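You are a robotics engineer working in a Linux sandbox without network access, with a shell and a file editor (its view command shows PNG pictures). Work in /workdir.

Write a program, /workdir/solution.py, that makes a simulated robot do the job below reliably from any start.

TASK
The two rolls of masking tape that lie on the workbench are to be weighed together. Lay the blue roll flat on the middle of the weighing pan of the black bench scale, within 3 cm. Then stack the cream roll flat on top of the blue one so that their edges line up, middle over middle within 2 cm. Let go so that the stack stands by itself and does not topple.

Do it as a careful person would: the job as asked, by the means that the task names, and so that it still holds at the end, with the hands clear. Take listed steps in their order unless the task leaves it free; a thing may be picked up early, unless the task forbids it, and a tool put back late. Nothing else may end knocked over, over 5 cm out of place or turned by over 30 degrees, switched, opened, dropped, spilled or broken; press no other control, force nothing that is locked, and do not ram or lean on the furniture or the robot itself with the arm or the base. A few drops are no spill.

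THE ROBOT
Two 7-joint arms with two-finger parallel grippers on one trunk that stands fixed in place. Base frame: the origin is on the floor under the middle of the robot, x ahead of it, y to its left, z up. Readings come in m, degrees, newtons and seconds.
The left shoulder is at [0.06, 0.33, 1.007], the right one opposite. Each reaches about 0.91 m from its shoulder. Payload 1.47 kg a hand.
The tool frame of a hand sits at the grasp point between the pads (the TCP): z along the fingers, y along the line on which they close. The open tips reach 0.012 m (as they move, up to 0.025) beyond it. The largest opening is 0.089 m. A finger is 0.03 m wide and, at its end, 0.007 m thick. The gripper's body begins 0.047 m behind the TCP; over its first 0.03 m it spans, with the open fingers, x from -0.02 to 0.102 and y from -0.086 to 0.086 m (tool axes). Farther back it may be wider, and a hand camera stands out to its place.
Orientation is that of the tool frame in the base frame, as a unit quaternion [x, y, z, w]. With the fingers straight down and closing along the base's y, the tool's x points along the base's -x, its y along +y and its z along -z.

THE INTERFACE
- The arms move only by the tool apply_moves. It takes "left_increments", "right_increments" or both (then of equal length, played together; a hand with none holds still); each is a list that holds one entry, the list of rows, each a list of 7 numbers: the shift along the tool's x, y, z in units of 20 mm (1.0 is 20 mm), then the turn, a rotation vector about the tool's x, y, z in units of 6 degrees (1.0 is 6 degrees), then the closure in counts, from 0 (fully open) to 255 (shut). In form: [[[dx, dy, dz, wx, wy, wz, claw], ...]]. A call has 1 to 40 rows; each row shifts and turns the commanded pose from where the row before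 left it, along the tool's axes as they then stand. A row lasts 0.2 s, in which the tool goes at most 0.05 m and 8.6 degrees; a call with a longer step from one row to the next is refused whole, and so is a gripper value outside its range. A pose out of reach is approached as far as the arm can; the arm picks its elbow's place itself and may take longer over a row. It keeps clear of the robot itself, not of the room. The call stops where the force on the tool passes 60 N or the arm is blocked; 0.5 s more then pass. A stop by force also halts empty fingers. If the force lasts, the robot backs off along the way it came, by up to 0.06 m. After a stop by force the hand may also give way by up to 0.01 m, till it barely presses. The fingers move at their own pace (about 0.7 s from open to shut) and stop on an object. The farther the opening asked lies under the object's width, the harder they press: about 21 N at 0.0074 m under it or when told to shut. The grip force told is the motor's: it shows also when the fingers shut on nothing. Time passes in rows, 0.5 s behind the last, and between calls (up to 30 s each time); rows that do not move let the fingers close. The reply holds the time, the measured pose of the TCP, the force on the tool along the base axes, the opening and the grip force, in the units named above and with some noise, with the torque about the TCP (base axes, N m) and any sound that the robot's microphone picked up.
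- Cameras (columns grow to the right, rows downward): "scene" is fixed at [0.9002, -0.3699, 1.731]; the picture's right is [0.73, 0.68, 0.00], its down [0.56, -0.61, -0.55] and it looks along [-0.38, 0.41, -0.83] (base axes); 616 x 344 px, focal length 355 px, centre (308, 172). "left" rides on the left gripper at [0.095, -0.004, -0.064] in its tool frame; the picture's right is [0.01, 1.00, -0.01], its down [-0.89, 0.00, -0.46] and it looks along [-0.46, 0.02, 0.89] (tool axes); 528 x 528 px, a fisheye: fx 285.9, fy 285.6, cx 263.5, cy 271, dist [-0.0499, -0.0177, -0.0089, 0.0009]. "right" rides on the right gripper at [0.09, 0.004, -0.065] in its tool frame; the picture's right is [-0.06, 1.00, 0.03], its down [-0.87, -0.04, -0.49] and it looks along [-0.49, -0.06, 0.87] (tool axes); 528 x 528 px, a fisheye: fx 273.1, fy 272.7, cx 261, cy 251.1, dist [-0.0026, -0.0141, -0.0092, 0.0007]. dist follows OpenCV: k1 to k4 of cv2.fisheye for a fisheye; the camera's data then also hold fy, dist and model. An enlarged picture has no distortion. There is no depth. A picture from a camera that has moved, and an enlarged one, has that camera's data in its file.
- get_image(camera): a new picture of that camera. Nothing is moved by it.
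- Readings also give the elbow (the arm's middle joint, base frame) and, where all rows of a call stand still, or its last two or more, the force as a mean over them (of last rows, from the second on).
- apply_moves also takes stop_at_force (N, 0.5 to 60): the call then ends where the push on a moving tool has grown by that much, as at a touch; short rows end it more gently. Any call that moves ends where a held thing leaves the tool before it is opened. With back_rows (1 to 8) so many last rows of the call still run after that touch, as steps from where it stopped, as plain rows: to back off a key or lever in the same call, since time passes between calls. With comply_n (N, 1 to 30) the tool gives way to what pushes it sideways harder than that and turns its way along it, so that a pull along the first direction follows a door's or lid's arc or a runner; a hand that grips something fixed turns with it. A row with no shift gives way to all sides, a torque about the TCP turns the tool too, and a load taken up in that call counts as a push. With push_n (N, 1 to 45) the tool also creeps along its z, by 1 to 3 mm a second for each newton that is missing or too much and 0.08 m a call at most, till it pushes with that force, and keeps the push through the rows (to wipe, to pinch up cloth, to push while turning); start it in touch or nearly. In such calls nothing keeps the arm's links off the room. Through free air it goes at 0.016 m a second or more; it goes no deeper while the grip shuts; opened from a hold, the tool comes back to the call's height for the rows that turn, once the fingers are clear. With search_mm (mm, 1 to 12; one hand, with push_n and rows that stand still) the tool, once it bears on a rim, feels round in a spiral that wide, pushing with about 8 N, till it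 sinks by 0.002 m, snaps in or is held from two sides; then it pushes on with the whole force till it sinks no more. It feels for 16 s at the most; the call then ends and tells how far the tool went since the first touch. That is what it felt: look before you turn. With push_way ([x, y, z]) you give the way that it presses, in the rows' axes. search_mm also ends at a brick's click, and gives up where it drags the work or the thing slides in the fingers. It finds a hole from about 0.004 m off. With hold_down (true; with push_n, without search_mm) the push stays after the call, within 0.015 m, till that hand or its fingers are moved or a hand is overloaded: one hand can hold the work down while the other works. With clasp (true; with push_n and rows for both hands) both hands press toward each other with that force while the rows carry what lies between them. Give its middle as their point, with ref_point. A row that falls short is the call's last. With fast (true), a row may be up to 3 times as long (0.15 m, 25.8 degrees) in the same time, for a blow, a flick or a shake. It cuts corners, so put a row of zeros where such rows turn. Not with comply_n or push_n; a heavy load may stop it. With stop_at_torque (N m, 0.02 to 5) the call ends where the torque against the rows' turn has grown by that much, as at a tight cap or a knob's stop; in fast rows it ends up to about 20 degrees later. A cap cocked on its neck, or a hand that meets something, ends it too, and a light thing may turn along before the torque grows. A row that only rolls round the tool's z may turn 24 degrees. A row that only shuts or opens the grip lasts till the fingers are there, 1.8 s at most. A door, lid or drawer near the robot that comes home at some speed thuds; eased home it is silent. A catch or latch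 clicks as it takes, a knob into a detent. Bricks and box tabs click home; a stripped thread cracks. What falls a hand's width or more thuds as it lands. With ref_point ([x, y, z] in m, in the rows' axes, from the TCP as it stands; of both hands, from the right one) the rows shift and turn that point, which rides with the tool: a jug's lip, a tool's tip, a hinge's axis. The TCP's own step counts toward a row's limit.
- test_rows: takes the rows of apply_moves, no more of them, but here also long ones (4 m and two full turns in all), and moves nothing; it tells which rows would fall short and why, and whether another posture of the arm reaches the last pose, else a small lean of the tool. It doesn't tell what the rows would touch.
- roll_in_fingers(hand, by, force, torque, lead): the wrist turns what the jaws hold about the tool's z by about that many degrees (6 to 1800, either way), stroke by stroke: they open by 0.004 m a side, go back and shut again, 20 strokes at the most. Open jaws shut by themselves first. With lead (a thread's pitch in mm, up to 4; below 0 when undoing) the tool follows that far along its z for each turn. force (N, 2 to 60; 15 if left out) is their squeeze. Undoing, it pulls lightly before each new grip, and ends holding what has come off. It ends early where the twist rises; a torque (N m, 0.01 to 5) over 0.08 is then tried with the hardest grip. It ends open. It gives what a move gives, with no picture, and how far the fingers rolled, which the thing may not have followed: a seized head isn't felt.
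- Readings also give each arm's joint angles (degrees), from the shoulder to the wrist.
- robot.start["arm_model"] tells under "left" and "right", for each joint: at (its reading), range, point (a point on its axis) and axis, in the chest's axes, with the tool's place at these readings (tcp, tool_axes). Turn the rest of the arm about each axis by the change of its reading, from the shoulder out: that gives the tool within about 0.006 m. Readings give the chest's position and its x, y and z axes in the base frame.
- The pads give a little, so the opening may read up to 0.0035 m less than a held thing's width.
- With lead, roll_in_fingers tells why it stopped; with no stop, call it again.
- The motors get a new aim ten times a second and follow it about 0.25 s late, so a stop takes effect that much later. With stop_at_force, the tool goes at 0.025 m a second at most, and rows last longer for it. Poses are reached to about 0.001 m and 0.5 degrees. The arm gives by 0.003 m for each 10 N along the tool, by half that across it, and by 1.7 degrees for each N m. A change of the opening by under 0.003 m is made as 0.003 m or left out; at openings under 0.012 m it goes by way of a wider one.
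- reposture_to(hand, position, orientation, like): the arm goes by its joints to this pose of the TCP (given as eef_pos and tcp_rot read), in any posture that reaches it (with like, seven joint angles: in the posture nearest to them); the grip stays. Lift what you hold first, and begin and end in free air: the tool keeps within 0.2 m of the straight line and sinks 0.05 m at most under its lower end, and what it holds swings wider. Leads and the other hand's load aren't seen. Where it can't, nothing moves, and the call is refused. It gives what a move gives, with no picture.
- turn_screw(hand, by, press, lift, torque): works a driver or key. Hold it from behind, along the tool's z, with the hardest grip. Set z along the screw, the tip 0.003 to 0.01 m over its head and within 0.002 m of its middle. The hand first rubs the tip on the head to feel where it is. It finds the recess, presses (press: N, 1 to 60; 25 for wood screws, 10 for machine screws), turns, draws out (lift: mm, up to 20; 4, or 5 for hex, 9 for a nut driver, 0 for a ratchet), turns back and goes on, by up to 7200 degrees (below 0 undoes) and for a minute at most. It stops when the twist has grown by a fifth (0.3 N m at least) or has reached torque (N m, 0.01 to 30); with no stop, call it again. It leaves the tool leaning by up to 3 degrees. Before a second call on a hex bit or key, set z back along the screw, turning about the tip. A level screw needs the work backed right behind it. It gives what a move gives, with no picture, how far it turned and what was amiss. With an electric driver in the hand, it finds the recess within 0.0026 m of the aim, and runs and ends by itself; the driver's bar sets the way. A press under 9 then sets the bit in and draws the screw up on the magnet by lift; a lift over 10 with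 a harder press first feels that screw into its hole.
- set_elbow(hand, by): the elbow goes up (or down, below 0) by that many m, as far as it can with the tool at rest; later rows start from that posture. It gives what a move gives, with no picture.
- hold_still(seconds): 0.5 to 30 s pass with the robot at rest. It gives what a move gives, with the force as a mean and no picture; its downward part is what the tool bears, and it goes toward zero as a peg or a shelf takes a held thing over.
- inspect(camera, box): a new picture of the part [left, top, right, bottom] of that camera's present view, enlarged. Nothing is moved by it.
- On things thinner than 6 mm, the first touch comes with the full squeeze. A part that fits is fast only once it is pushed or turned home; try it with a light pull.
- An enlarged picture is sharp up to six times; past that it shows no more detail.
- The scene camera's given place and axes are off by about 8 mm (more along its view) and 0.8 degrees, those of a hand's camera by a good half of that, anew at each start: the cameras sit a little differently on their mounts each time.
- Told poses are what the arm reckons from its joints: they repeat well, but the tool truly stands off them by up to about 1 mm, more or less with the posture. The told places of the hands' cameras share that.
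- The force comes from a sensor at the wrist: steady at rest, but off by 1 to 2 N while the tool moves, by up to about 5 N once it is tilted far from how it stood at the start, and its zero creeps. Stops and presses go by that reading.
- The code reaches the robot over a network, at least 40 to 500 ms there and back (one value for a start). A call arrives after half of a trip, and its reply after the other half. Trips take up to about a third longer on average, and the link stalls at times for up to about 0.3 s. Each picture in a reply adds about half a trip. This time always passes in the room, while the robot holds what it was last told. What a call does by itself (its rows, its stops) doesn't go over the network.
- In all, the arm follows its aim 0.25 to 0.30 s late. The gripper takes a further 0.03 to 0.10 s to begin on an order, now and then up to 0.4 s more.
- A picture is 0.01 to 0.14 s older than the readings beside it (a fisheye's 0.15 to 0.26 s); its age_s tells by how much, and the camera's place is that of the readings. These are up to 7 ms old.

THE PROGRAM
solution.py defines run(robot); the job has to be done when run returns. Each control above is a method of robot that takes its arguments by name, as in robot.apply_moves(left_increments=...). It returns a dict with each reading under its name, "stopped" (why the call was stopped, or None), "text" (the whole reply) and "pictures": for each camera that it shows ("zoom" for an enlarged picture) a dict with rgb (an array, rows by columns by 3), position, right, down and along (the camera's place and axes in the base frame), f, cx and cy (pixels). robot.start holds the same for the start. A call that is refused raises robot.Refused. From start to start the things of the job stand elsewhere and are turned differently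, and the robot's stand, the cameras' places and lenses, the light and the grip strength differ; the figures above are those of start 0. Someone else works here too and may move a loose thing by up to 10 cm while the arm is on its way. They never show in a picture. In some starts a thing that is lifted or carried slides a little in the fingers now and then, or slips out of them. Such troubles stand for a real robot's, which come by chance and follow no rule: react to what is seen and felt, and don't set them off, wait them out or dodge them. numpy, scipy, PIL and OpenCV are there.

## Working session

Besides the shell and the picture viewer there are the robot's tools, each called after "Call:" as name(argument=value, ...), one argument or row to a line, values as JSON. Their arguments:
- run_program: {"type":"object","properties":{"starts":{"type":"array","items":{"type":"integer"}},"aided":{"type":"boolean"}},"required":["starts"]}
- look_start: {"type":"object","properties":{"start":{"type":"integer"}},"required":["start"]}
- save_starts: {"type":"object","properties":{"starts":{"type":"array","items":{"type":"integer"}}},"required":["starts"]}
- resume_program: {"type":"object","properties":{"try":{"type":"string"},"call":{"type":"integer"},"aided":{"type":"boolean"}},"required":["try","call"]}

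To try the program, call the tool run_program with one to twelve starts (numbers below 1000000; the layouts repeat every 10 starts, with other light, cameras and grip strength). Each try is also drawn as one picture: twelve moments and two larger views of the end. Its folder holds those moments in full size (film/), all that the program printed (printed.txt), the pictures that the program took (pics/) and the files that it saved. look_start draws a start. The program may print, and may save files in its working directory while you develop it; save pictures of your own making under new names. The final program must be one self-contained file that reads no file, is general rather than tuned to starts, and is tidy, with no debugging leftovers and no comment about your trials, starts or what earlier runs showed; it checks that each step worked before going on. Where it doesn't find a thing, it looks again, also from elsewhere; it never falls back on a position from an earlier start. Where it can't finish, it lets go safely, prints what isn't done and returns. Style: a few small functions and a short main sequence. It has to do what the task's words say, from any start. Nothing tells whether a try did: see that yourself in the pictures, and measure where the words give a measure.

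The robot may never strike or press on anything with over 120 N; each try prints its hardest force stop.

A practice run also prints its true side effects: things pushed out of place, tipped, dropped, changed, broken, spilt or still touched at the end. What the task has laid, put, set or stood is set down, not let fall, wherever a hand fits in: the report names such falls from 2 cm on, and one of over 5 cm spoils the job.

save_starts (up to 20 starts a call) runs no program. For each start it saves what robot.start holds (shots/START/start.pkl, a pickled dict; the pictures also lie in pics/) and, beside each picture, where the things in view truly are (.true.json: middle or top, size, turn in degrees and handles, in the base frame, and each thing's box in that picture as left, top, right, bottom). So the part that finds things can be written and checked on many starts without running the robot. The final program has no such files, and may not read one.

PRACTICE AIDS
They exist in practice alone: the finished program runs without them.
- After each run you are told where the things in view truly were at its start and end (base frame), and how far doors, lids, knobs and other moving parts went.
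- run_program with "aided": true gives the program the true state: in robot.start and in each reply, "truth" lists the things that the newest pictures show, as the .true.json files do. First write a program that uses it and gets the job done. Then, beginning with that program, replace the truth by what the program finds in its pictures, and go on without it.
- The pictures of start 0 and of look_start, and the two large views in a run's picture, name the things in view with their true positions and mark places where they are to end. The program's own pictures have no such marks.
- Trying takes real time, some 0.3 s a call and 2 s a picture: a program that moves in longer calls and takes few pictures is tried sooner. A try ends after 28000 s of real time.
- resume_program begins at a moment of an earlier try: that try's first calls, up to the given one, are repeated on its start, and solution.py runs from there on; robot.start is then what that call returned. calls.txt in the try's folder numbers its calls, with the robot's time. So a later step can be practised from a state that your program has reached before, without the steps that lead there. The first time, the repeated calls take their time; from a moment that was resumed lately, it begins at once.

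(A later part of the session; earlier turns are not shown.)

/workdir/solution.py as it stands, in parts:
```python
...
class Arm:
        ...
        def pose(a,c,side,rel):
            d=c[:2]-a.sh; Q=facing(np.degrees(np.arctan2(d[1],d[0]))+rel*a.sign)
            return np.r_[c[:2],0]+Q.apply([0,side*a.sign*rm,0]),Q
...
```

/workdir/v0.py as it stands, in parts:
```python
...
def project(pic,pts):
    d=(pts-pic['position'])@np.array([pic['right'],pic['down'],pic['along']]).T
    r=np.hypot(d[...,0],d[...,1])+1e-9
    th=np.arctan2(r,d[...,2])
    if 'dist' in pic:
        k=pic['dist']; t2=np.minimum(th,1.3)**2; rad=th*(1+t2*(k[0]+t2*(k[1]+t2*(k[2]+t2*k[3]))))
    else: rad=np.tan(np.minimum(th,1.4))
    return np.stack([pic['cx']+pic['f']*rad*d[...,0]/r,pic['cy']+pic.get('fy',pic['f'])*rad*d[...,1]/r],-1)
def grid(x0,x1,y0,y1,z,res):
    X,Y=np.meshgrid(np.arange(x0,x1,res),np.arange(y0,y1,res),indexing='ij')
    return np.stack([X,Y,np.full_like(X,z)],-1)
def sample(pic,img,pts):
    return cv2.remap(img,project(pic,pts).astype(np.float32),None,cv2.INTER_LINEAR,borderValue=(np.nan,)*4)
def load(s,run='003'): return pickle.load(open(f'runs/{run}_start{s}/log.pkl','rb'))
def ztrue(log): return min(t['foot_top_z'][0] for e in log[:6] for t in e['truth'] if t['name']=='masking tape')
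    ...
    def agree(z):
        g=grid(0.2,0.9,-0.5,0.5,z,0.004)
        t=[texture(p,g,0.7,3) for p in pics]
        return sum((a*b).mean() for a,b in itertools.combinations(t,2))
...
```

View /workdir/pics/a.png

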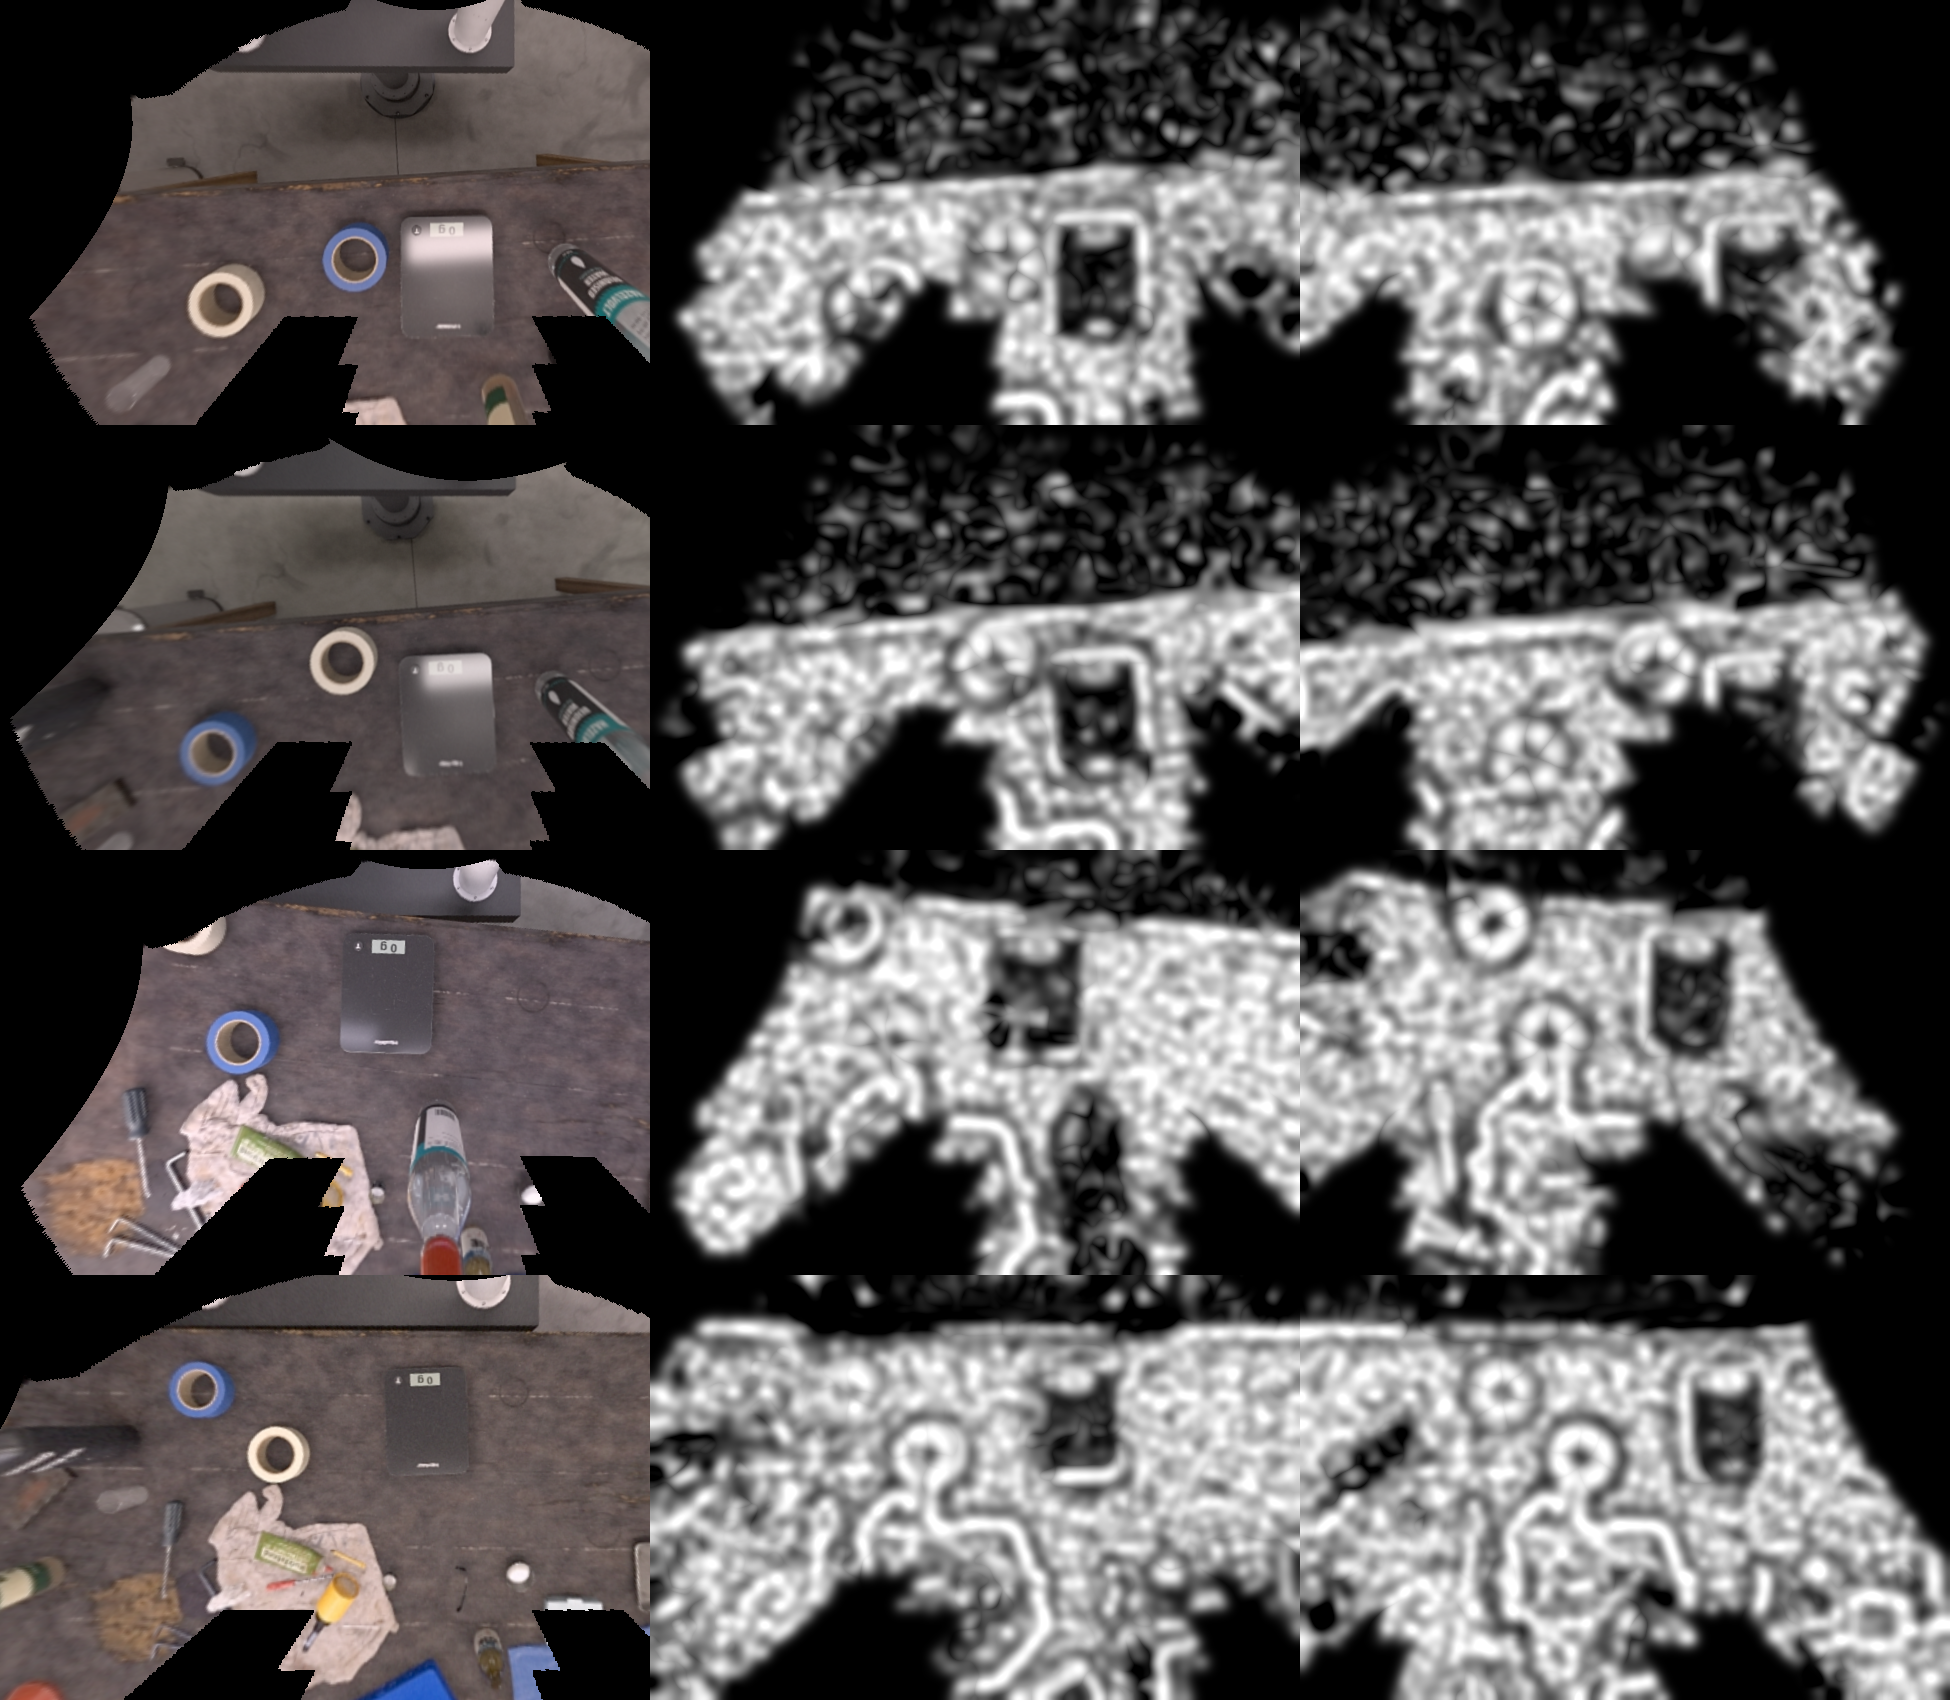

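```bash
cd /workdir; python3 - <<'E'
from v0 import *
ims=[]
for s in range(10):
    log=load(s); z=ztrue(log)
    sc=[t for e in log for t in e['truth'] if t['name']=='bench scale'][0]
    k=sc['size'][1]/0.233
    a=np.radians(sc['yaw']+90); g=grid(-0.15,0.15,-0.12,0.12,0,0.001)*k
    g=g@np.array([[np.cos(a),np.sin(a),0],[-np.sin(a),np.cos(a),0],[0,0,1]])+[*sc['centre'][:2],sc['foot_top_z'][1]]
    held=[e for e in log if e['tag']=='held']; pl=[e for e in log if e['tag']=='placed']
    if s in (0,2,4,6,8):
        es=[log[0],log[2],log[4],held[1],pl[0] if s not in(4,8) else pl[1],held[-2],held[-1],pl[-1]]
        ims.append(np.hstack([255*(np.nan_to_num(sample(e['pic'],e['pic']['rgb'].astype(np.float32),g))/255)**0.8 for e in es]))
cv2.imwrite('pics/a.png',np.vstack(ims)[...,::-1].astype(np.uint8))
E
```

```text
(no output)
```

View /workdir/pics/a.png

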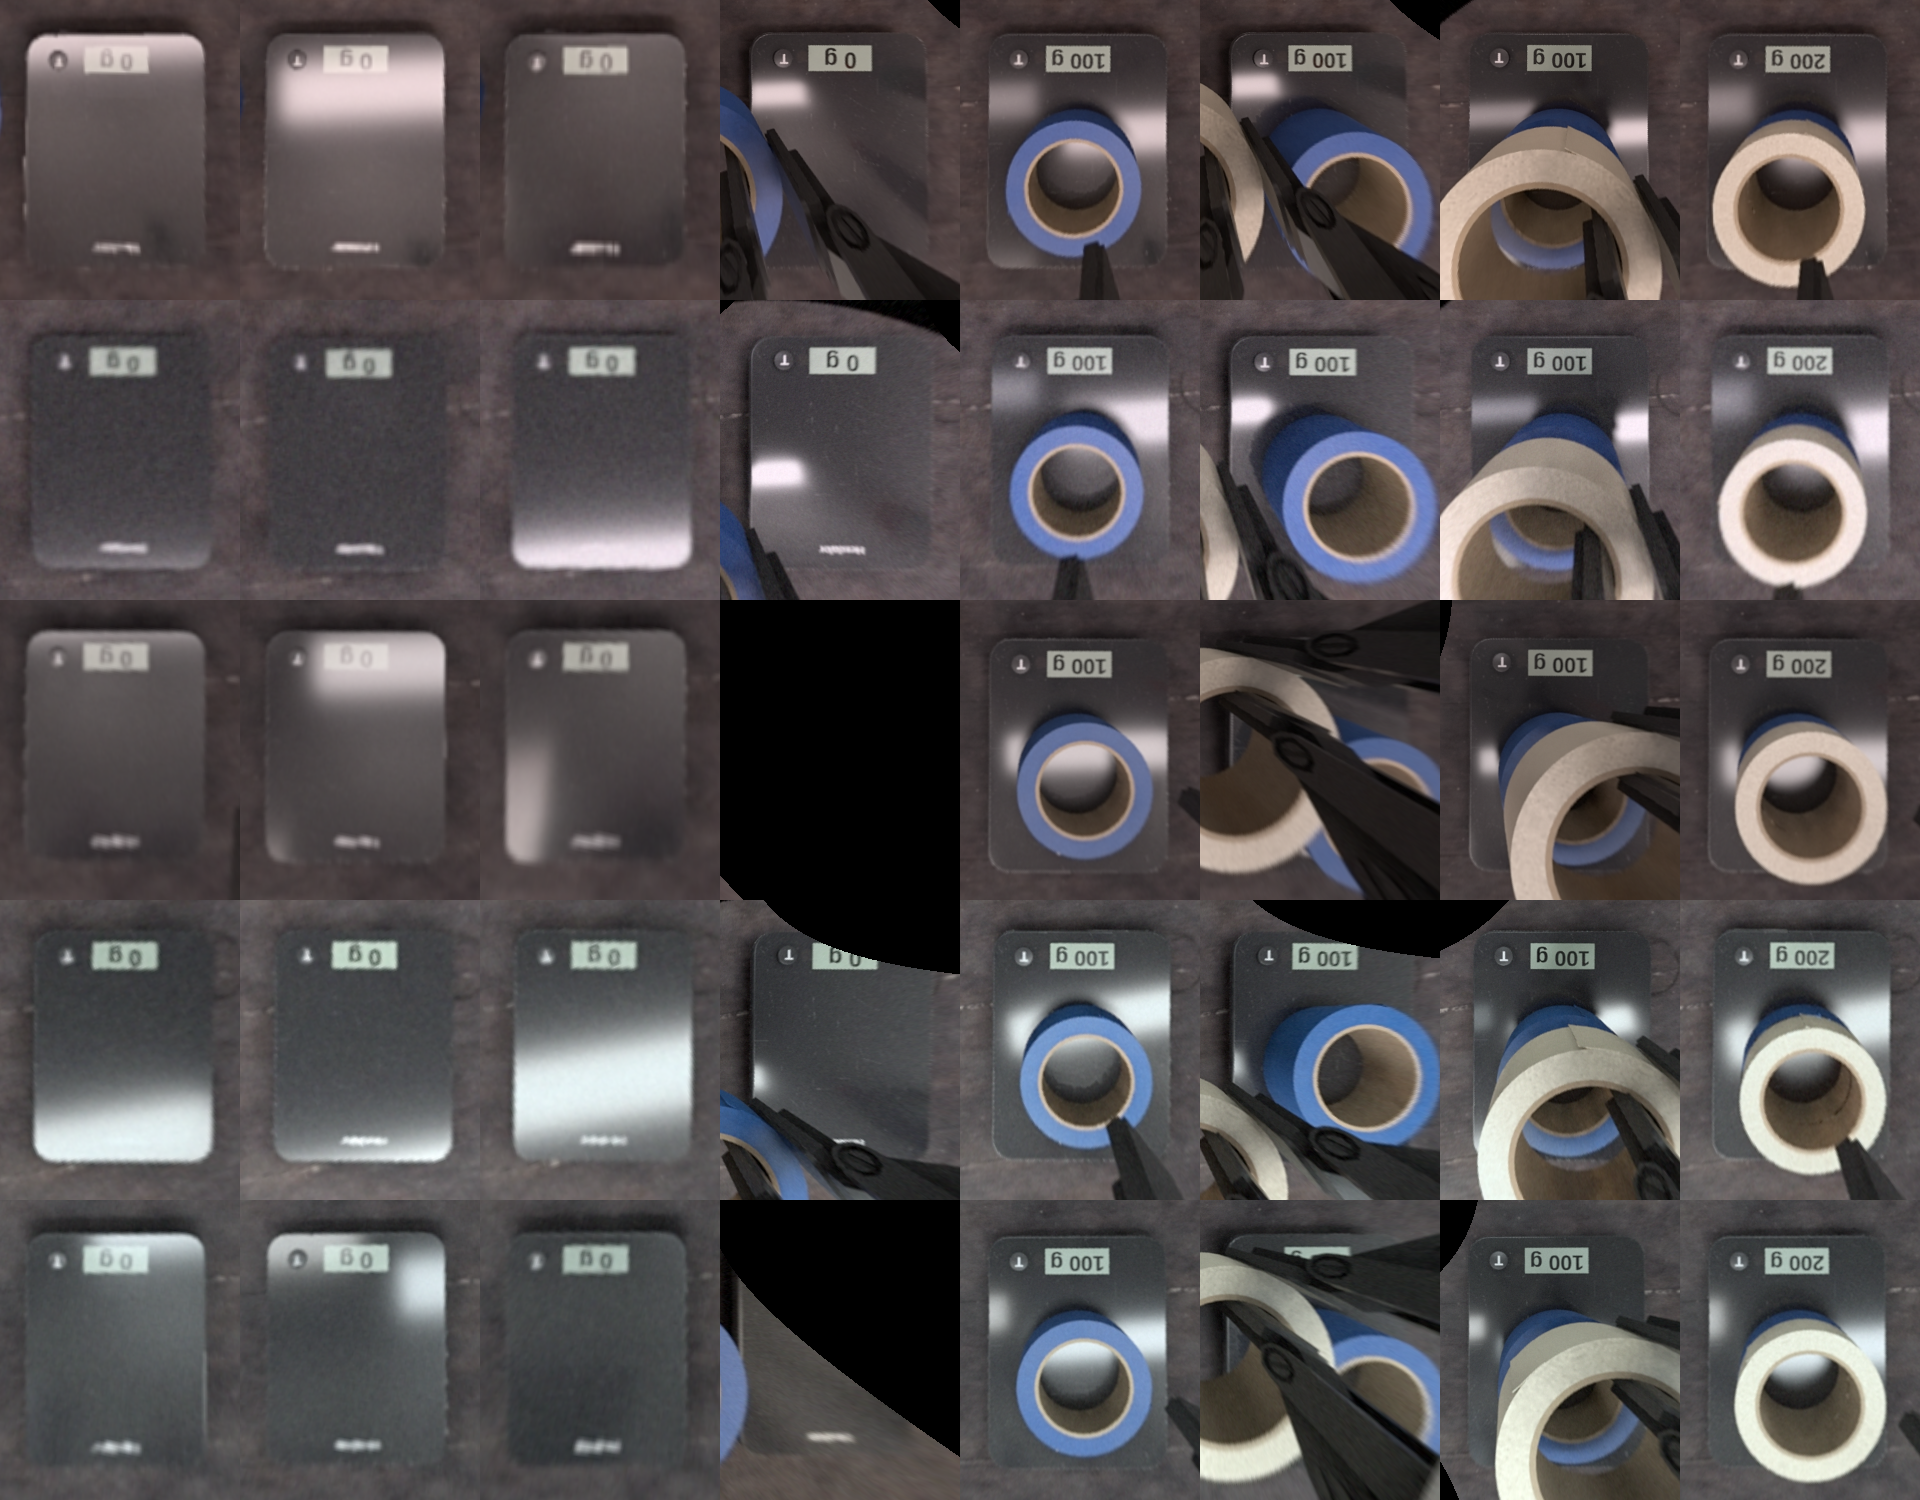

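```bash
mkdir -p /workdir/src; cd /workdir; cat > src/a_head.py <<'E'
"""Weigh two rolls of tape together: the blue one on the middle of the scale's pan, the cream one on it.

The hand cameras find the bench, the scale and the rolls. A roll is taken by its wall, carried low
and set down by touch; where no hand reaches both it and its goal, it is passed on by way of a bare
spot on the bench. Each step is looked at afterwards, and what is seen decides the next one.
"""
from collections import namedtuple
from itertools import combinations, product

import cv2
import numpy as np
from scipy import ndimage
from scipy.spatial.transform import Rotation

UP = np.array([0.0, 0.0, 1.0])
FLAT = np.array([1.0, 1.0, 0.0])
AREA = np.array([[0.1, -0.7], [0.95, 0.7]])  # corners of what the arms can work on
CELL = 0.003                                 # grid step of the maps of that area
SHADES = ("light", "blue", "cream")

Pose = namedtuple("Pose", "pos rot")


class Setback(Exception):
    """A step did not work out; look again and start it anew."""


def norm(vectors):
    return np.linalg.norm(vectors, axis=-1)


def unit(vectors):
    return vectors / (norm(vectors)[..., None] + 1e-12)


E
cat > src/b_vision.py <<'E'
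# ---------------------------------------------------------------- things

class Thing:
    """A shape placed by nine values: position, rotation vector and three sizes."""

    def __init__(self, shade, values):
        self.shade, self.values = shade, np.array(values, float)
        self.pos, self.size = self.values[:3], self.values[6:]
        self.rot = Rotation.from_rotvec(self.values[3:6])
        self.axis = self.rot.apply(UP)

    def changed(self, by):
        return type(self)(self.shade, self.values + np.pad(by, (0, 9 - len(by))))

    def placed(self, pos, turn=(0, 0, 0)):
        return type(self)(self.shade, [*pos, *turn, *self.size])

    def local(self, points):
        return (points - self.pos) @ self.rot.as_matrix()

    def outline(self):
        """Points on the edges and the directions in which the shade falls there (base frame)."""
        points, outward = self.edges()
        return self.pos + self.rot.apply(points), self.rot.apply(outward)


class Roll(Thing):
    """A roll of tape, placed by the middle of its top. Sizes: mean radius, wall, height."""

    RING = np.array([[np.cos(a), np.sin(a), 0] for a in np.radians(np.arange(0, 360, 6))])
    SHIFTED = np.array([0.02, 0.02, 0.003, 0.005, 0.005, 0, 0, 0.001, 0])
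    TUMBLED = np.array([0.02, 0.02, 0.02, 0.2, 0.2, 0, 0, 0.001, 0.0003])
    UNKNOWN = np.array([0.02, 0.02, 0.02, 0.005, 0.005, 0, 0.005, 0.004, 0.004])

    def edges(self):
        radius, wall, height = self.size
        outer, inner = self.RING * (radius + wall / 2), self.RING * (radius - wall / 2)
        return np.vstack([outer, outer - height * UP, inner]), np.vstack([self.RING, self.RING, -self.RING])

    def shows(self, eye):
        near = self.RING @ self.local(eye) > self.rim
        return np.concatenate([~near, near, np.ones_like(near)])

    def gap(self, points):
        """How far points lie from the roll, seen from above."""
        return norm((points - self.pos) * FLAT) - self.rim

    @property
    def rim(self):
        return self.size[0] + self.size[1] / 2

    @property
    def foot(self):
        return self.pos - self.size[2] * self.axis

    @property
    def tilt(self):
        return np.degrees(np.arccos(min(self.axis[2], 1.0)))


class Scale(Thing):
    """The scale, placed by the middle of its pan, x away from the display. Sizes: length, width, height."""

    # Display, tare sign and maker's name: middle and half size, in lengths and widths of the scale.
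    MARKS = (((-0.472, 0, 0), (0.058, 0.178, 0), 12), ((-0.472, -0.328, 0), (0.018, 0.014, 0), 2),
             ((0.332, 0, 0), (0.016, 0.128, 0), 5))
    BODY = np.array([-0.082, 0, 0])
    SHIFTED = np.array([0.02, 0.02, 0.003, 0, 0, 0.05, 0, 0, 0])
    UNKNOWN = np.array([0.02, 0.02, 0.01, 0, 0, 0.1, 0.02, 0.015, 0])

    def edges(self):
        sides = np.array([[1, 0, 0], [-1, 0, 0], [0, 1, 0], [0, -1, 0]], float)
        found = [((middle + half * (side + along * side[[1, 0, 2]])) * self.size, side)
                 for middle, half, count in self.MARKS for side in sides
                 for along in np.linspace(-1, 1, (count if side[0] else count // 2) + 2)[1:-1]]
        return tuple(np.array(part) for part in zip(*found))

    def shows(self, eye):
        return True

    def gap(self, points):
        """How far points lie from the scale's body, seen from above."""
        beyond = np.abs(self.local(points) - self.BODY * self.size) - self.size / 2
        return norm(beyond.clip(0) * FLAT) + beyond[..., :2].max(-1).clip(None, 0)

    def mark(self, index):
        return self.pos + self.rot.apply(self.MARKS[index][0] * self.size)


# ---------------------------------------------------------------- seeing

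class View:
    """A hand camera's picture as layers of shade, blank where the hand or the lens's rim hides the room."""

    def __init__(self, picture, arm):
        self.eye = picture["position"] + arm.eye_error * UP
        self.axes = np.array([picture["right"], picture["down"], picture["along"]])
        self.focal = np.array([picture["f"], picture["fy"]])
        self.centre = np.array([picture["cx"], picture["cy"]])
        self.angles = np.linspace(0, 1.25, 250)
        self.radii = self.angles * np.polyval([*picture["dist"][::-1], 1], self.angles ** 2)
        self.rays = self.pixel_rays(picture["rgb"].shape[:2])
        colour = np.log(picture["rgb"].astype(np.float32) + 12)
        colour[arm.hides(picture["position"], self.rays) | (self.rays @ self.axes[2] < np.cos(1.03))] = np.nan
        red, green, blue = np.moveaxis(colour - np.nanmedian(colour[::4, ::4], (0, 1)), -1, 0)
        self.layers = dict(zip(SHADES, (green, blue - red, red - (blue - red - 0.2).clip(0))))

    def pixel_rays(self, shape):
        offsets = (np.dstack(np.indices(shape)[::-1]) - self.centre) / self.focal
        angle = np.interp(norm(offsets), self.radii, self.angles)[..., None]
        return np.dstack([np.sin(angle) * unit(offsets), np.cos(angle)]) @ self.axes

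    def sample(self, shade, points):
        """The shade seen towards a 2-D array of points; NaN where they are hidden."""
        rays = (points - self.eye) @ self.axes.T
        radius = np.interp(np.arctan2(norm(rays[..., :2]), rays[..., 2]), self.angles, self.radii)
        pixels = self.centre + self.focal * radius[..., None] * unit(rays[..., :2])
        return cv2.remap(self.layers[shade], pixels.astype(np.float32), None, cv2.INTER_LINEAR, borderValue=np.nan)

    def blank(self, roll):
        """Hide a roll, so that its edges are not taken for those of what lies behind it."""
        eye, rays = roll.local(self.eye), self.rays @ roll.rot.as_matrix()
        slope = rays[..., :2] / rays[..., 2:].clip(None, -1e-3)
        radii = [norm(eye[:2] + slope * (z - eye[2])) for z in np.linspace(0, -roll.size[2], 4)]
        hit = (np.min(radii, 0) < roll.rim + 0.002) & (np.max(radii, 0) > roll.rim - roll.size[1] - 0.004)
        for layer in self.layers.values():
            layer[hit] = np.nan


def plane(height, step=CELL, area=AREA):
    x, y = np.meshgrid(*(np.arange(low, high, step) for low, high in area.T), indexing="ij")
    return np.dstack([x, y, np.full_like(x, height)])


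def smooth(image, sigma):
    """Blur that leaves out blank cells."""
    known = np.isfinite(image).astype(np.float32)
    total, weight = (cv2.GaussianBlur(part, (0, 0), sigma) for part in (np.nan_to_num(image), known))
    return np.where(known, total / (weight + 1e-6), np.nan)


def grain(view, points):
    """The fine texture that a view shows on a plane, at even contrast."""
    light = view.sample("light", points)
    detail = smooth(light, 0.7) - smooth(light, 3)
    return np.nan_to_num(detail / np.sqrt(smooth(detail ** 2, 3) + 1e-5))


def bench_height(views):
    """The height of the level plane on which the views' textures agree."""
    def agreement(height):
        points = plane(height, 0.004, AREA * [1, 0.7])
        return sum((a * b).mean() for a, b in combinations([grain(view, points) for view in views], 2))
    rough = max(np.arange(0.7, 1.1, 0.008), key=agreement)
    return max(rough + np.arange(-0.006, 0.007, 0.002), key=agreement)


def bare_bench(views, height):
    """Cells where two views of one camera show the same texture in the bench's own shade."""
    points = plane(height)
    grains = [grain(view, points) for view in views]
    shades = [np.dstack([smooth(view.sample(shade, points), 1.5) for shade in SHADES[:2]]) for view in views]
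    bare = np.zeros(points.shape[:2], bool)
    for i, j in combinations(range(len(views)), 2):
        same = smooth(grains[i] * grains[j], 4) > 0.35
        if same.any():
            plain = [np.abs(shades[k] - np.nanmedian(shades[k][same], 0)) < (0.4, 0.1) for k in (i, j)]
            bare |= same & np.all(plain, (0, -1))
    return bare


def find_edges(thing, view, reach):
    """For each outline point: the plane through the eye and the edge nearby, whether that edge is clear,
    and whether the point is in sight."""
    points, outward = thing.outline()
    steps = np.arange(-reach - 0.0015, reach + 0.0016, 0.0005)
    profile = view.sample(thing.shade, points[:, None] + steps[:, None] * outward[:, None])
    fall = sum(profile[:, k:k - 6] - profile[:, 6 - k:len(steps) - k] for k in range(3)) / 2
    in_sight = thing.shows(view.eye) & np.isfinite(fall[:, fall.shape[1] // 2])
    fall = np.nan_to_num(fall) * np.exp(-0.5 * (steps[3:-3] / reach) ** 2)
    edge = points + steps[3 + fall.argmax(1), None] * outward
    normals = unit(np.cross(edge - view.eye, np.cross(thing.axis, outward)))
    return normals, in_sight & (fall.max(1) > 0.12), in_sight


def fit(guess, views, spread):
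    """Draw a thing's outline onto the edges in the views, each value free by about its spread.
    Returns the thing and the share of its visible outline that lies on an edge."""
    thing, change = guess, np.zeros(9)
    eyes = np.array([view.eye for view in views])[:, None]
    for reach in (0.012, 0.012, 0.008, 0.005, 0.005):
        normals, clear, in_sight = map(np.array, zip(*(find_edges(thing, view, reach) for view in views)))
        points = thing.outline()[0]
        weights = normals / (0.0004 + 0.002 * norm(points - eyes))[..., None]
        slopes = [(thing.changed(0.01 * step).outline()[0] - points) / 0.01 for step in np.diag(spread)]
        jacobian = np.einsum("vpk,jpk->vpj", weights, slopes)[clear]
        misses = np.sum(weights * (points - eyes), -1)[clear] - jacobian @ change
        for width in (1000 * reach, 500 * reach, 250 * reach):
            trust = jacobian.T / (1 + ((misses + jacobian @ change) / width) ** 2)
            change = -np.linalg.solve(trust @ jacobian + np.eye(9), trust @ misses)
        thing = guess.changed(spread * change)
    return thing, np.sum(np.abs(misses + jacobian @ change) < 1.5) / max(in_sight.sum(), 12)


def search(shapes, views, count):
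    """Slide shapes of one height over the whole area; returns the best few, each at its best place."""
    margin = 45
    points = plane(shapes[0].pos[2], area=AREA + np.array([[-margin], [margin]]) * CELL)
    slopes = [np.dstack(np.gradient(smooth(view.sample(shapes[0].shade, points), 1))) for view in views]
    field = sum(np.nan_to_num(slope / np.hypot(norm(slope), 0.06)[..., None]) for slope in slopes)
    found = []
    for shape in shapes:
        edge, outward = shape.outline()
        on_top = edge[:, 2] > shape.pos[2] - 1e-6
        cells = np.rint((edge - shape.pos)[on_top, :2] / CELL).astype(int) + margin
        kernel = np.zeros((2 * margin + 1, 2 * margin + 1, 2), np.float32)
        np.add.at(kernel, tuple(cells.clip(0, 2 * margin).T), -outward[on_top, :2])
        _, score, _, (j, i) = cv2.minMaxLoc(cv2.matchTemplate(field.astype(np.float32), kernel, cv2.TM_CCORR))
        found.append((score, shape.changed(points[i + margin, j + margin] - shape.pos)))
    return [shape for _, shape in sorted(found, key=lambda entry: -entry[0])[:count]]


def best_fit(trials):
    """The first trial (guess, views, spread) that fits well, else the best that fits fairly, else None."""
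    best, best_share = None, 0.6
    for trial in trials:
        thing, share = fit(*trial)
        if share > best_share:
            best, best_share = thing, share
        if share > 0.85:
            break
    return best


def turned(scale):
    return [scale.placed(scale.pos, (0, 0, yaw)) for yaw in np.radians(np.arange(-176, 180, 8))]


def first_guesses(name, views, bench):
    """Where a thing may be that has not been seen yet, in a range of sizes."""
    if name == "scale":
        shapes = [shape for k in (0.85, 0.95, 1.05, 1.15)
                  for shape in turned(Scale("light", [0, 0, bench + 0.018, 0, 0, 0, 0.22 * k, 0.17 * k, 0.018]))]
    else:
        shapes = [Roll(name, [0, 0, bench + 0.025, 0, 0, 0, radius, 0.4 * radius, 0.025])
                  for radius in np.arange(0.037, 0.06, 0.003)]
    return [(guess, views, guess.UNKNOWN) for guess in search(shapes, views, 3)]


def next_guesses(thing, views, bench):
    """Where a known thing may be now: in its place, shifted, or (a roll) come to rest on something."""
    yield thing, views, thing.SHIFTED
    if isinstance(thing, Scale):
        yield from ((guess, views, thing.SHIFTED) for guess in search(turned(thing), views, 3))
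        return
    yield thing, views, thing.TUMBLED
    places = [search([thing.placed((bench + thing.size[2] + lift) * UP)], views, 1)[0] for lift in (0, 0.02, 0.04)]
    for turn in ((0, 0), (0.4, 0), (-0.4, 0), (0, 0.4), (0, -0.4)):
        yield from ((thing.placed(place.pos, (*turn, 0)), views, thing.TUMBLED) for place in places)


E
cat > off.py <<'E'
import pickle,time,sys,types,numpy as np,cv2
S=types.ModuleType('S'); exec(open('src/a_head.py').read()+open('src/b_vision.py').read(),S.__dict__)
from scipy.spatial.transform import Rotation
np.set_printoptions(precision=1,suppress=True,linewidth=200)
class FakeArm:
    eye_error=0
    def __init__(s,e):
        p,q,s.width=e['arms'][e['cam']]; s.pose=S.Pose(np.array(p),Rotation.from_quat(q))
    def hides(self, eye, rays):
        axes = self.pose.rot.as_matrix()
        eye, rays = (eye - self.pose.pos) @ axes, rays @ axes
        hidden = rays[..., 2] < 0.38
        for x in (-0.015, 0, 0.015):
            point = eye + rays * (x - eye[0]) / rays[..., :1].clip(None, -1e-6)
            aside = np.abs(point[..., 1]) - self.width / 2
            hidden |= (aside > -0.006) & (point[..., 2] < np.where(aside < 0.02, 0.032, -0.015))
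        return hidden
def view(e,err=0):
    a=FakeArm(e); a.eye_error=err; return S.View(e['pic'],a)
def load(s,run='003'): return pickle.load(open(f'runs/{run}_start{s}/log.pkl','rb'))
def tr(e,name): return [t for t in e['truth'] if t['name']==name]
def draw(e,v,things):
    im=e['pic']['rgb'].copy(); m=np.isnan(v.layers['light']); im[m]=im[m]*0.6+np.array([60,0,0])
    for t in things:
        if t is None: continue
        p,_=t.outline(); p=p[np.ones(len(p),bool)&t.shows(v.eye)]
        r=(p-v.eye)@v.axes.T; rad=np.interp(np.arctan2(S.norm(r[:,:2]),r[:,2]),v.angles,v.radii)
        for u in v.centre+v.focal*rad[:,None]*S.unit(r[:,:2]): cv2.circle(im,tuple(np.rint(u).astype(int)),1,{'blue':(255,255,0),'cream':(255,0,255),'light':(0,255,0)}[t.shade],-1)
    return im
E
cat > t1.py <<'E'
from off import *
maps=[]
for s in range(10):
    log=load(s); rolls=tr(log[0],'masking tape'); z=rolls[0]['foot_top_z'][0]; pan=tr(log[0],'bench scale pan')[0]
    bare=0
    for cam in ('left','right'):
        t0=time.time()
        V=[view(e) for e in log[:6] if e['cam']==cam]
        b=S.bench_height(V); out=f'{s} {cam:5} dz {1000*(b-z):3.0f}'
        bare=bare|S.bare_bench(V,b)
        for name,true in (('blue',[*rolls[0]['centre'][:2],rolls[0]['foot_top_z'][1]]),('cream',[*rolls[1]['centre'][:2],rolls[1]['foot_top_z'][1]]),('scale',pan['top'])):
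            R=[S.fit(*g) for g in S.first_guesses(name,V,b)]
            t,sh=max(R,key=lambda r:r[1])
            out+=f' | {name[0]} {sh:.2f} {np.rint(1000*(t.pos-true))} {1000*t.size*0.119/rolls[0]["size"][0]}'
        print(out,round(np.degrees(t.values[5])-90-pan['yaw'],1),round(time.time()-t0,1))
    maps.append(bare*255)
cv2.imwrite('pics/a.png',np.vstack([np.hstack(maps[i:i+3]) for i in (0,3,6)]).astype(np.uint8))
E
python3 t1.py
```

```text
0 left  dz   8 | b 1.00 [-1. -4.  6.] [52.7 16.5 23. ] | c 1.00 [-2. -2. 11.] [49.6 20.6 26.9] | s 0.85 [-3. -4.  4.] [231.5 178.   18. ] 0.2 3.8
0 right dz   6 | b 0.99 [ 7. -0.  5.] [53.3 17.3 22.3] | c 1.00 [ 5. -1.  5.] [49.6 21.7 26. ] | s 0.98 [7. 0. 5.] [233.2 187.7  18. ] 0.1 3.6
1 left  dz   5 | b 0.21 [-136.  -92.   -2.] [50.5 23.3 25. ] | c 1.00 [ 9.  3. -1.] [49.8 23.8 26.7] | s 0.90 [7. 5. 2.] [233.4 184.5  18. ] 0.2 3.8
1 right dz  -3 | b 0.99 [ 4.  4. -6.] [53.6 16.4 23.1] | c 1.00 [ 3.  2. -6.] [50.1 22.  26. ] | s 0.96 [-1.  7. -2.] [233.2 186.4  18. ] 0.6 3.8
2 left  dz  -2 | b 0.96 [ 1. -0. -0.] [54.3 17.6 16.5] | c 0.97 [ 1. -1. -1.] [50.  23.  27.1] | s 0.79 [ 2.  1. -1.] [234.5 188.5  20.4] -0.0 3.7
2 right dz   4 | b 0.99 [ 0. -5.  1.] [53.4 17.6 19.8] | c 0.98 [ 0. -5.  3.] [50.  20.4  2.9] | s 0.99 [-1. -4.  2.] [231.9 180.5  20.4] 0.6 3.8
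3 left  dz  13 | b 1.00 [0. 3. 9.] [53.6 16.6 23.2] | c 0.91 [-0.  3. 10.] [49.9 21.8 25.8] | s 0.88 [-2.  4. 12.] [231.5 183.   18.3] 0.7 3.7
3 right dz   3 | b 0.99 [-8. -5.  4.] [53.2 16.7 21.2] | c 0.88 [-9. -5.  5.] [49.9 22.  24.8] | s 0.39 [ -56. -338.    9.] [208.7 163.7  18.3] -25.7 3.7
4 left  dz   2 | b 0.91 [-2. -5.  1.] [54.4 16.9 23.1] | c 0.99 [-2. -5.  1.] [50.1 22.2 26.4] | s 0.86 [-5. -4.  1.] [232.2 183.2  18.3] 0.1 3.8
4 right dz  -6 | b 0.93 [ 6. -3. -9.] [53.1 20.6 18.1] | c 0.99 [ 175. -244.   -7.] [49.3 20.9  2.9] | s 0.95 [ 5.  1. -8.] [234.2 188.2  18.3] -0.1 3.7
5 left  dz   2 | b 0.99 [-2.  3.  0.] [53.3 17.3 23. ] | c 0.87 [226. 114.   2.] [42.   5.6 21.7] | s 0.92 [-2.  3. -1.] [232.9 182.1  18.3] 0.7 3.8
5 right dz  10 | b 1.00 [-5. -2.  6.] [53.  17.1 19.5] | c 0.92 [-5. -1.  5.] [49.7 21.  25.6] | s 0.97 [-6. -2.  6.] [232.1 179.1  18.3] 1.0 3.8
6 left  dz  -4 | b 1.00 [-3.  3. -2.] [53.3 17.  15.6] | c 0.98 [-3.  3. -4.] [49.8 21.9  1.5] | s 0.89 [-3.  5.  1.] [231.  182.8  20.2] -0.1 3.7
6 right dz   6 | b 1.00 [-0.  1.  2.] [53.7 17.2 18.9] | c 0.95 [0. 2. 2.] [49.8 22.   2.9] | s 0.97 [-0.  5.  1.] [231.9 187.6  20.2] 1.0 3.6
7 left  dz   9 | b 1.00 [ 1. -1.  3.] [54.1 17.2 23.2] | c 1.00 [ 1. -0.  5.] [49.9 21.3 27.1] | s 0.87 [0. 0. 7.] [232.3 182.6  20.2] 0.1 3.6
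7 right dz  -3 | b 1.00 [ 5. -6. -4.] [53.8 17.2 20.8] | c 1.00 [ 5. -5. -5.] [50.1 22.6  2.5] | s 0.93 [ 3. -3. -7.] [233.4 188.1  20.2] 0.5 3.8
8 left  dz   5 | b 0.98 [-2. -2.  3.] [53.6 16.6 23.3] | c 1.00 [ 0. -6.  2.] [50.1 22.4 26.6] | s 0.91 [-1. -3.  1.] [232.7 182.3  17.7] 0.5 3.7
8 right dz  -3 | b 0.99 [-1. -4. -3.] [53.3 16.4 22.1] | c 0.99 [-1. -4. -4.] [49.8 21.6 26.1] | s 0.98 [-2. -5. -1.] [231.9 182.1  17.7] 0.8 3.6
9 left  dz  15 | b 0.99 [ 3. -5. 14.] [53.6 17.5 22.2] | c 0.97 [ 5. -5. 11.] [49.8 20.7  3.6] | s 0.90 [ 7. -6.  8.] [232.6 183.8  20.6] -0.5 3.6
9 right dz   9 | b 1.00 [-3. -6.  7.] [53.5 17.2 16.1] | c 0.95 [-1. -5.  7.] [50.  21.3  2.8] | s 0.98 [-1. -5.  7.] [231.8 181.   20.6] 0.4 3.5
```

View /workdir/pics/a.png

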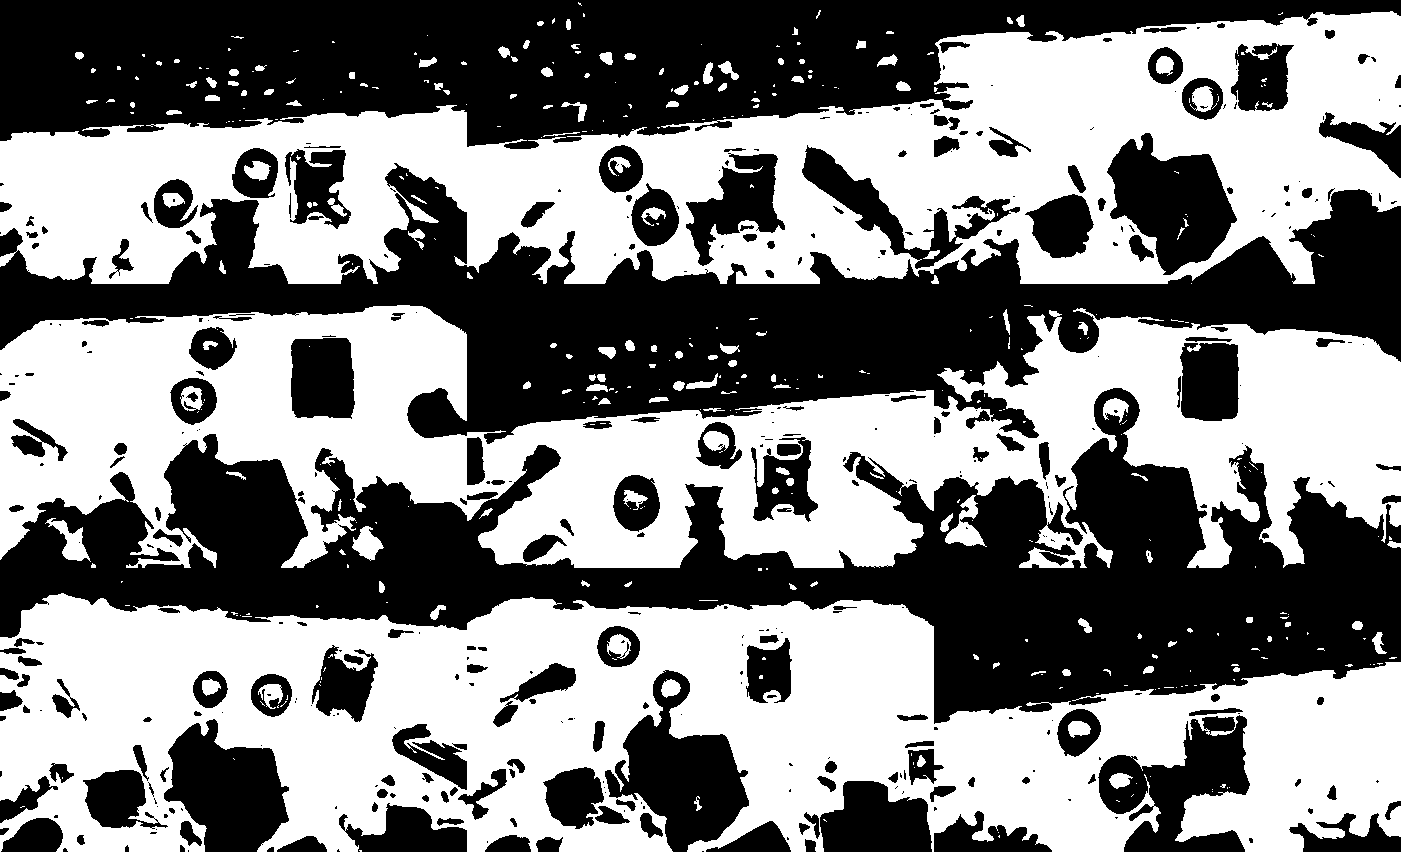

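```bash
cd /workdir; python3 - <<'E'
from off import *
rows=[]
for s,k in ((2,1),(6,0),(9,0),(4,1),(1,0),(5,3)):
    log=load(s); e=log[k]; v=view(e); row=[]
    for t in tr(e,'masking tape'):
        c=np.array(t['centre']); g=S.plane(t['foot_top_z'][1],0.001,np.array([c[:2]-0.1,c[:2]+0.1]))[:200,:200]
        v.layers['rgb']=e['pic']['rgb'].astype(np.float32)
        row.append(np.nan_to_num(v.sample('rgb',g)))
        for sh in S.SHADES:
            row.append(np.repeat(np.nan_to_num(v.sample(sh,g)*110+70)[...,None],3,-1).clip(0,255))
        ring=np.r_[c[:2],t['foot_top_z'][1]]+S.Roll.RING*t['size'][0]*0.43
        print(s,[round(float(np.nanmedian(v.sample(sh,ring[None]))),2) for sh in S.SHADES],end=' ')
    print(); rows.append(np.hstack(row))
cv2.imwrite('pics/a.png',np.vstack(rows)[...,::-1].astype(np.uint8))
E
```

```text
2 [0.6, 0.67, -0.14] 2 [1.18, -0.02, 1.13] 
6 [0.58, 0.69, -0.25] 6 [1.19, -0.04, 1.14] 
9 [0.09, 0.82, -0.44] 9 [0.93, -0.11, 0.92] 
4 [0.66, 0.56, 0.12] 4 [1.23, -0.05, 1.21] 
1 [nan, nan, nan] 1 [1.19, -0.09, 1.17] 
5 [0.61, 0.81, -0.43] 5 [1.13, -0.05, 1.07] <stdin>:12: RuntimeWarning: All-NaN slice encountered
```

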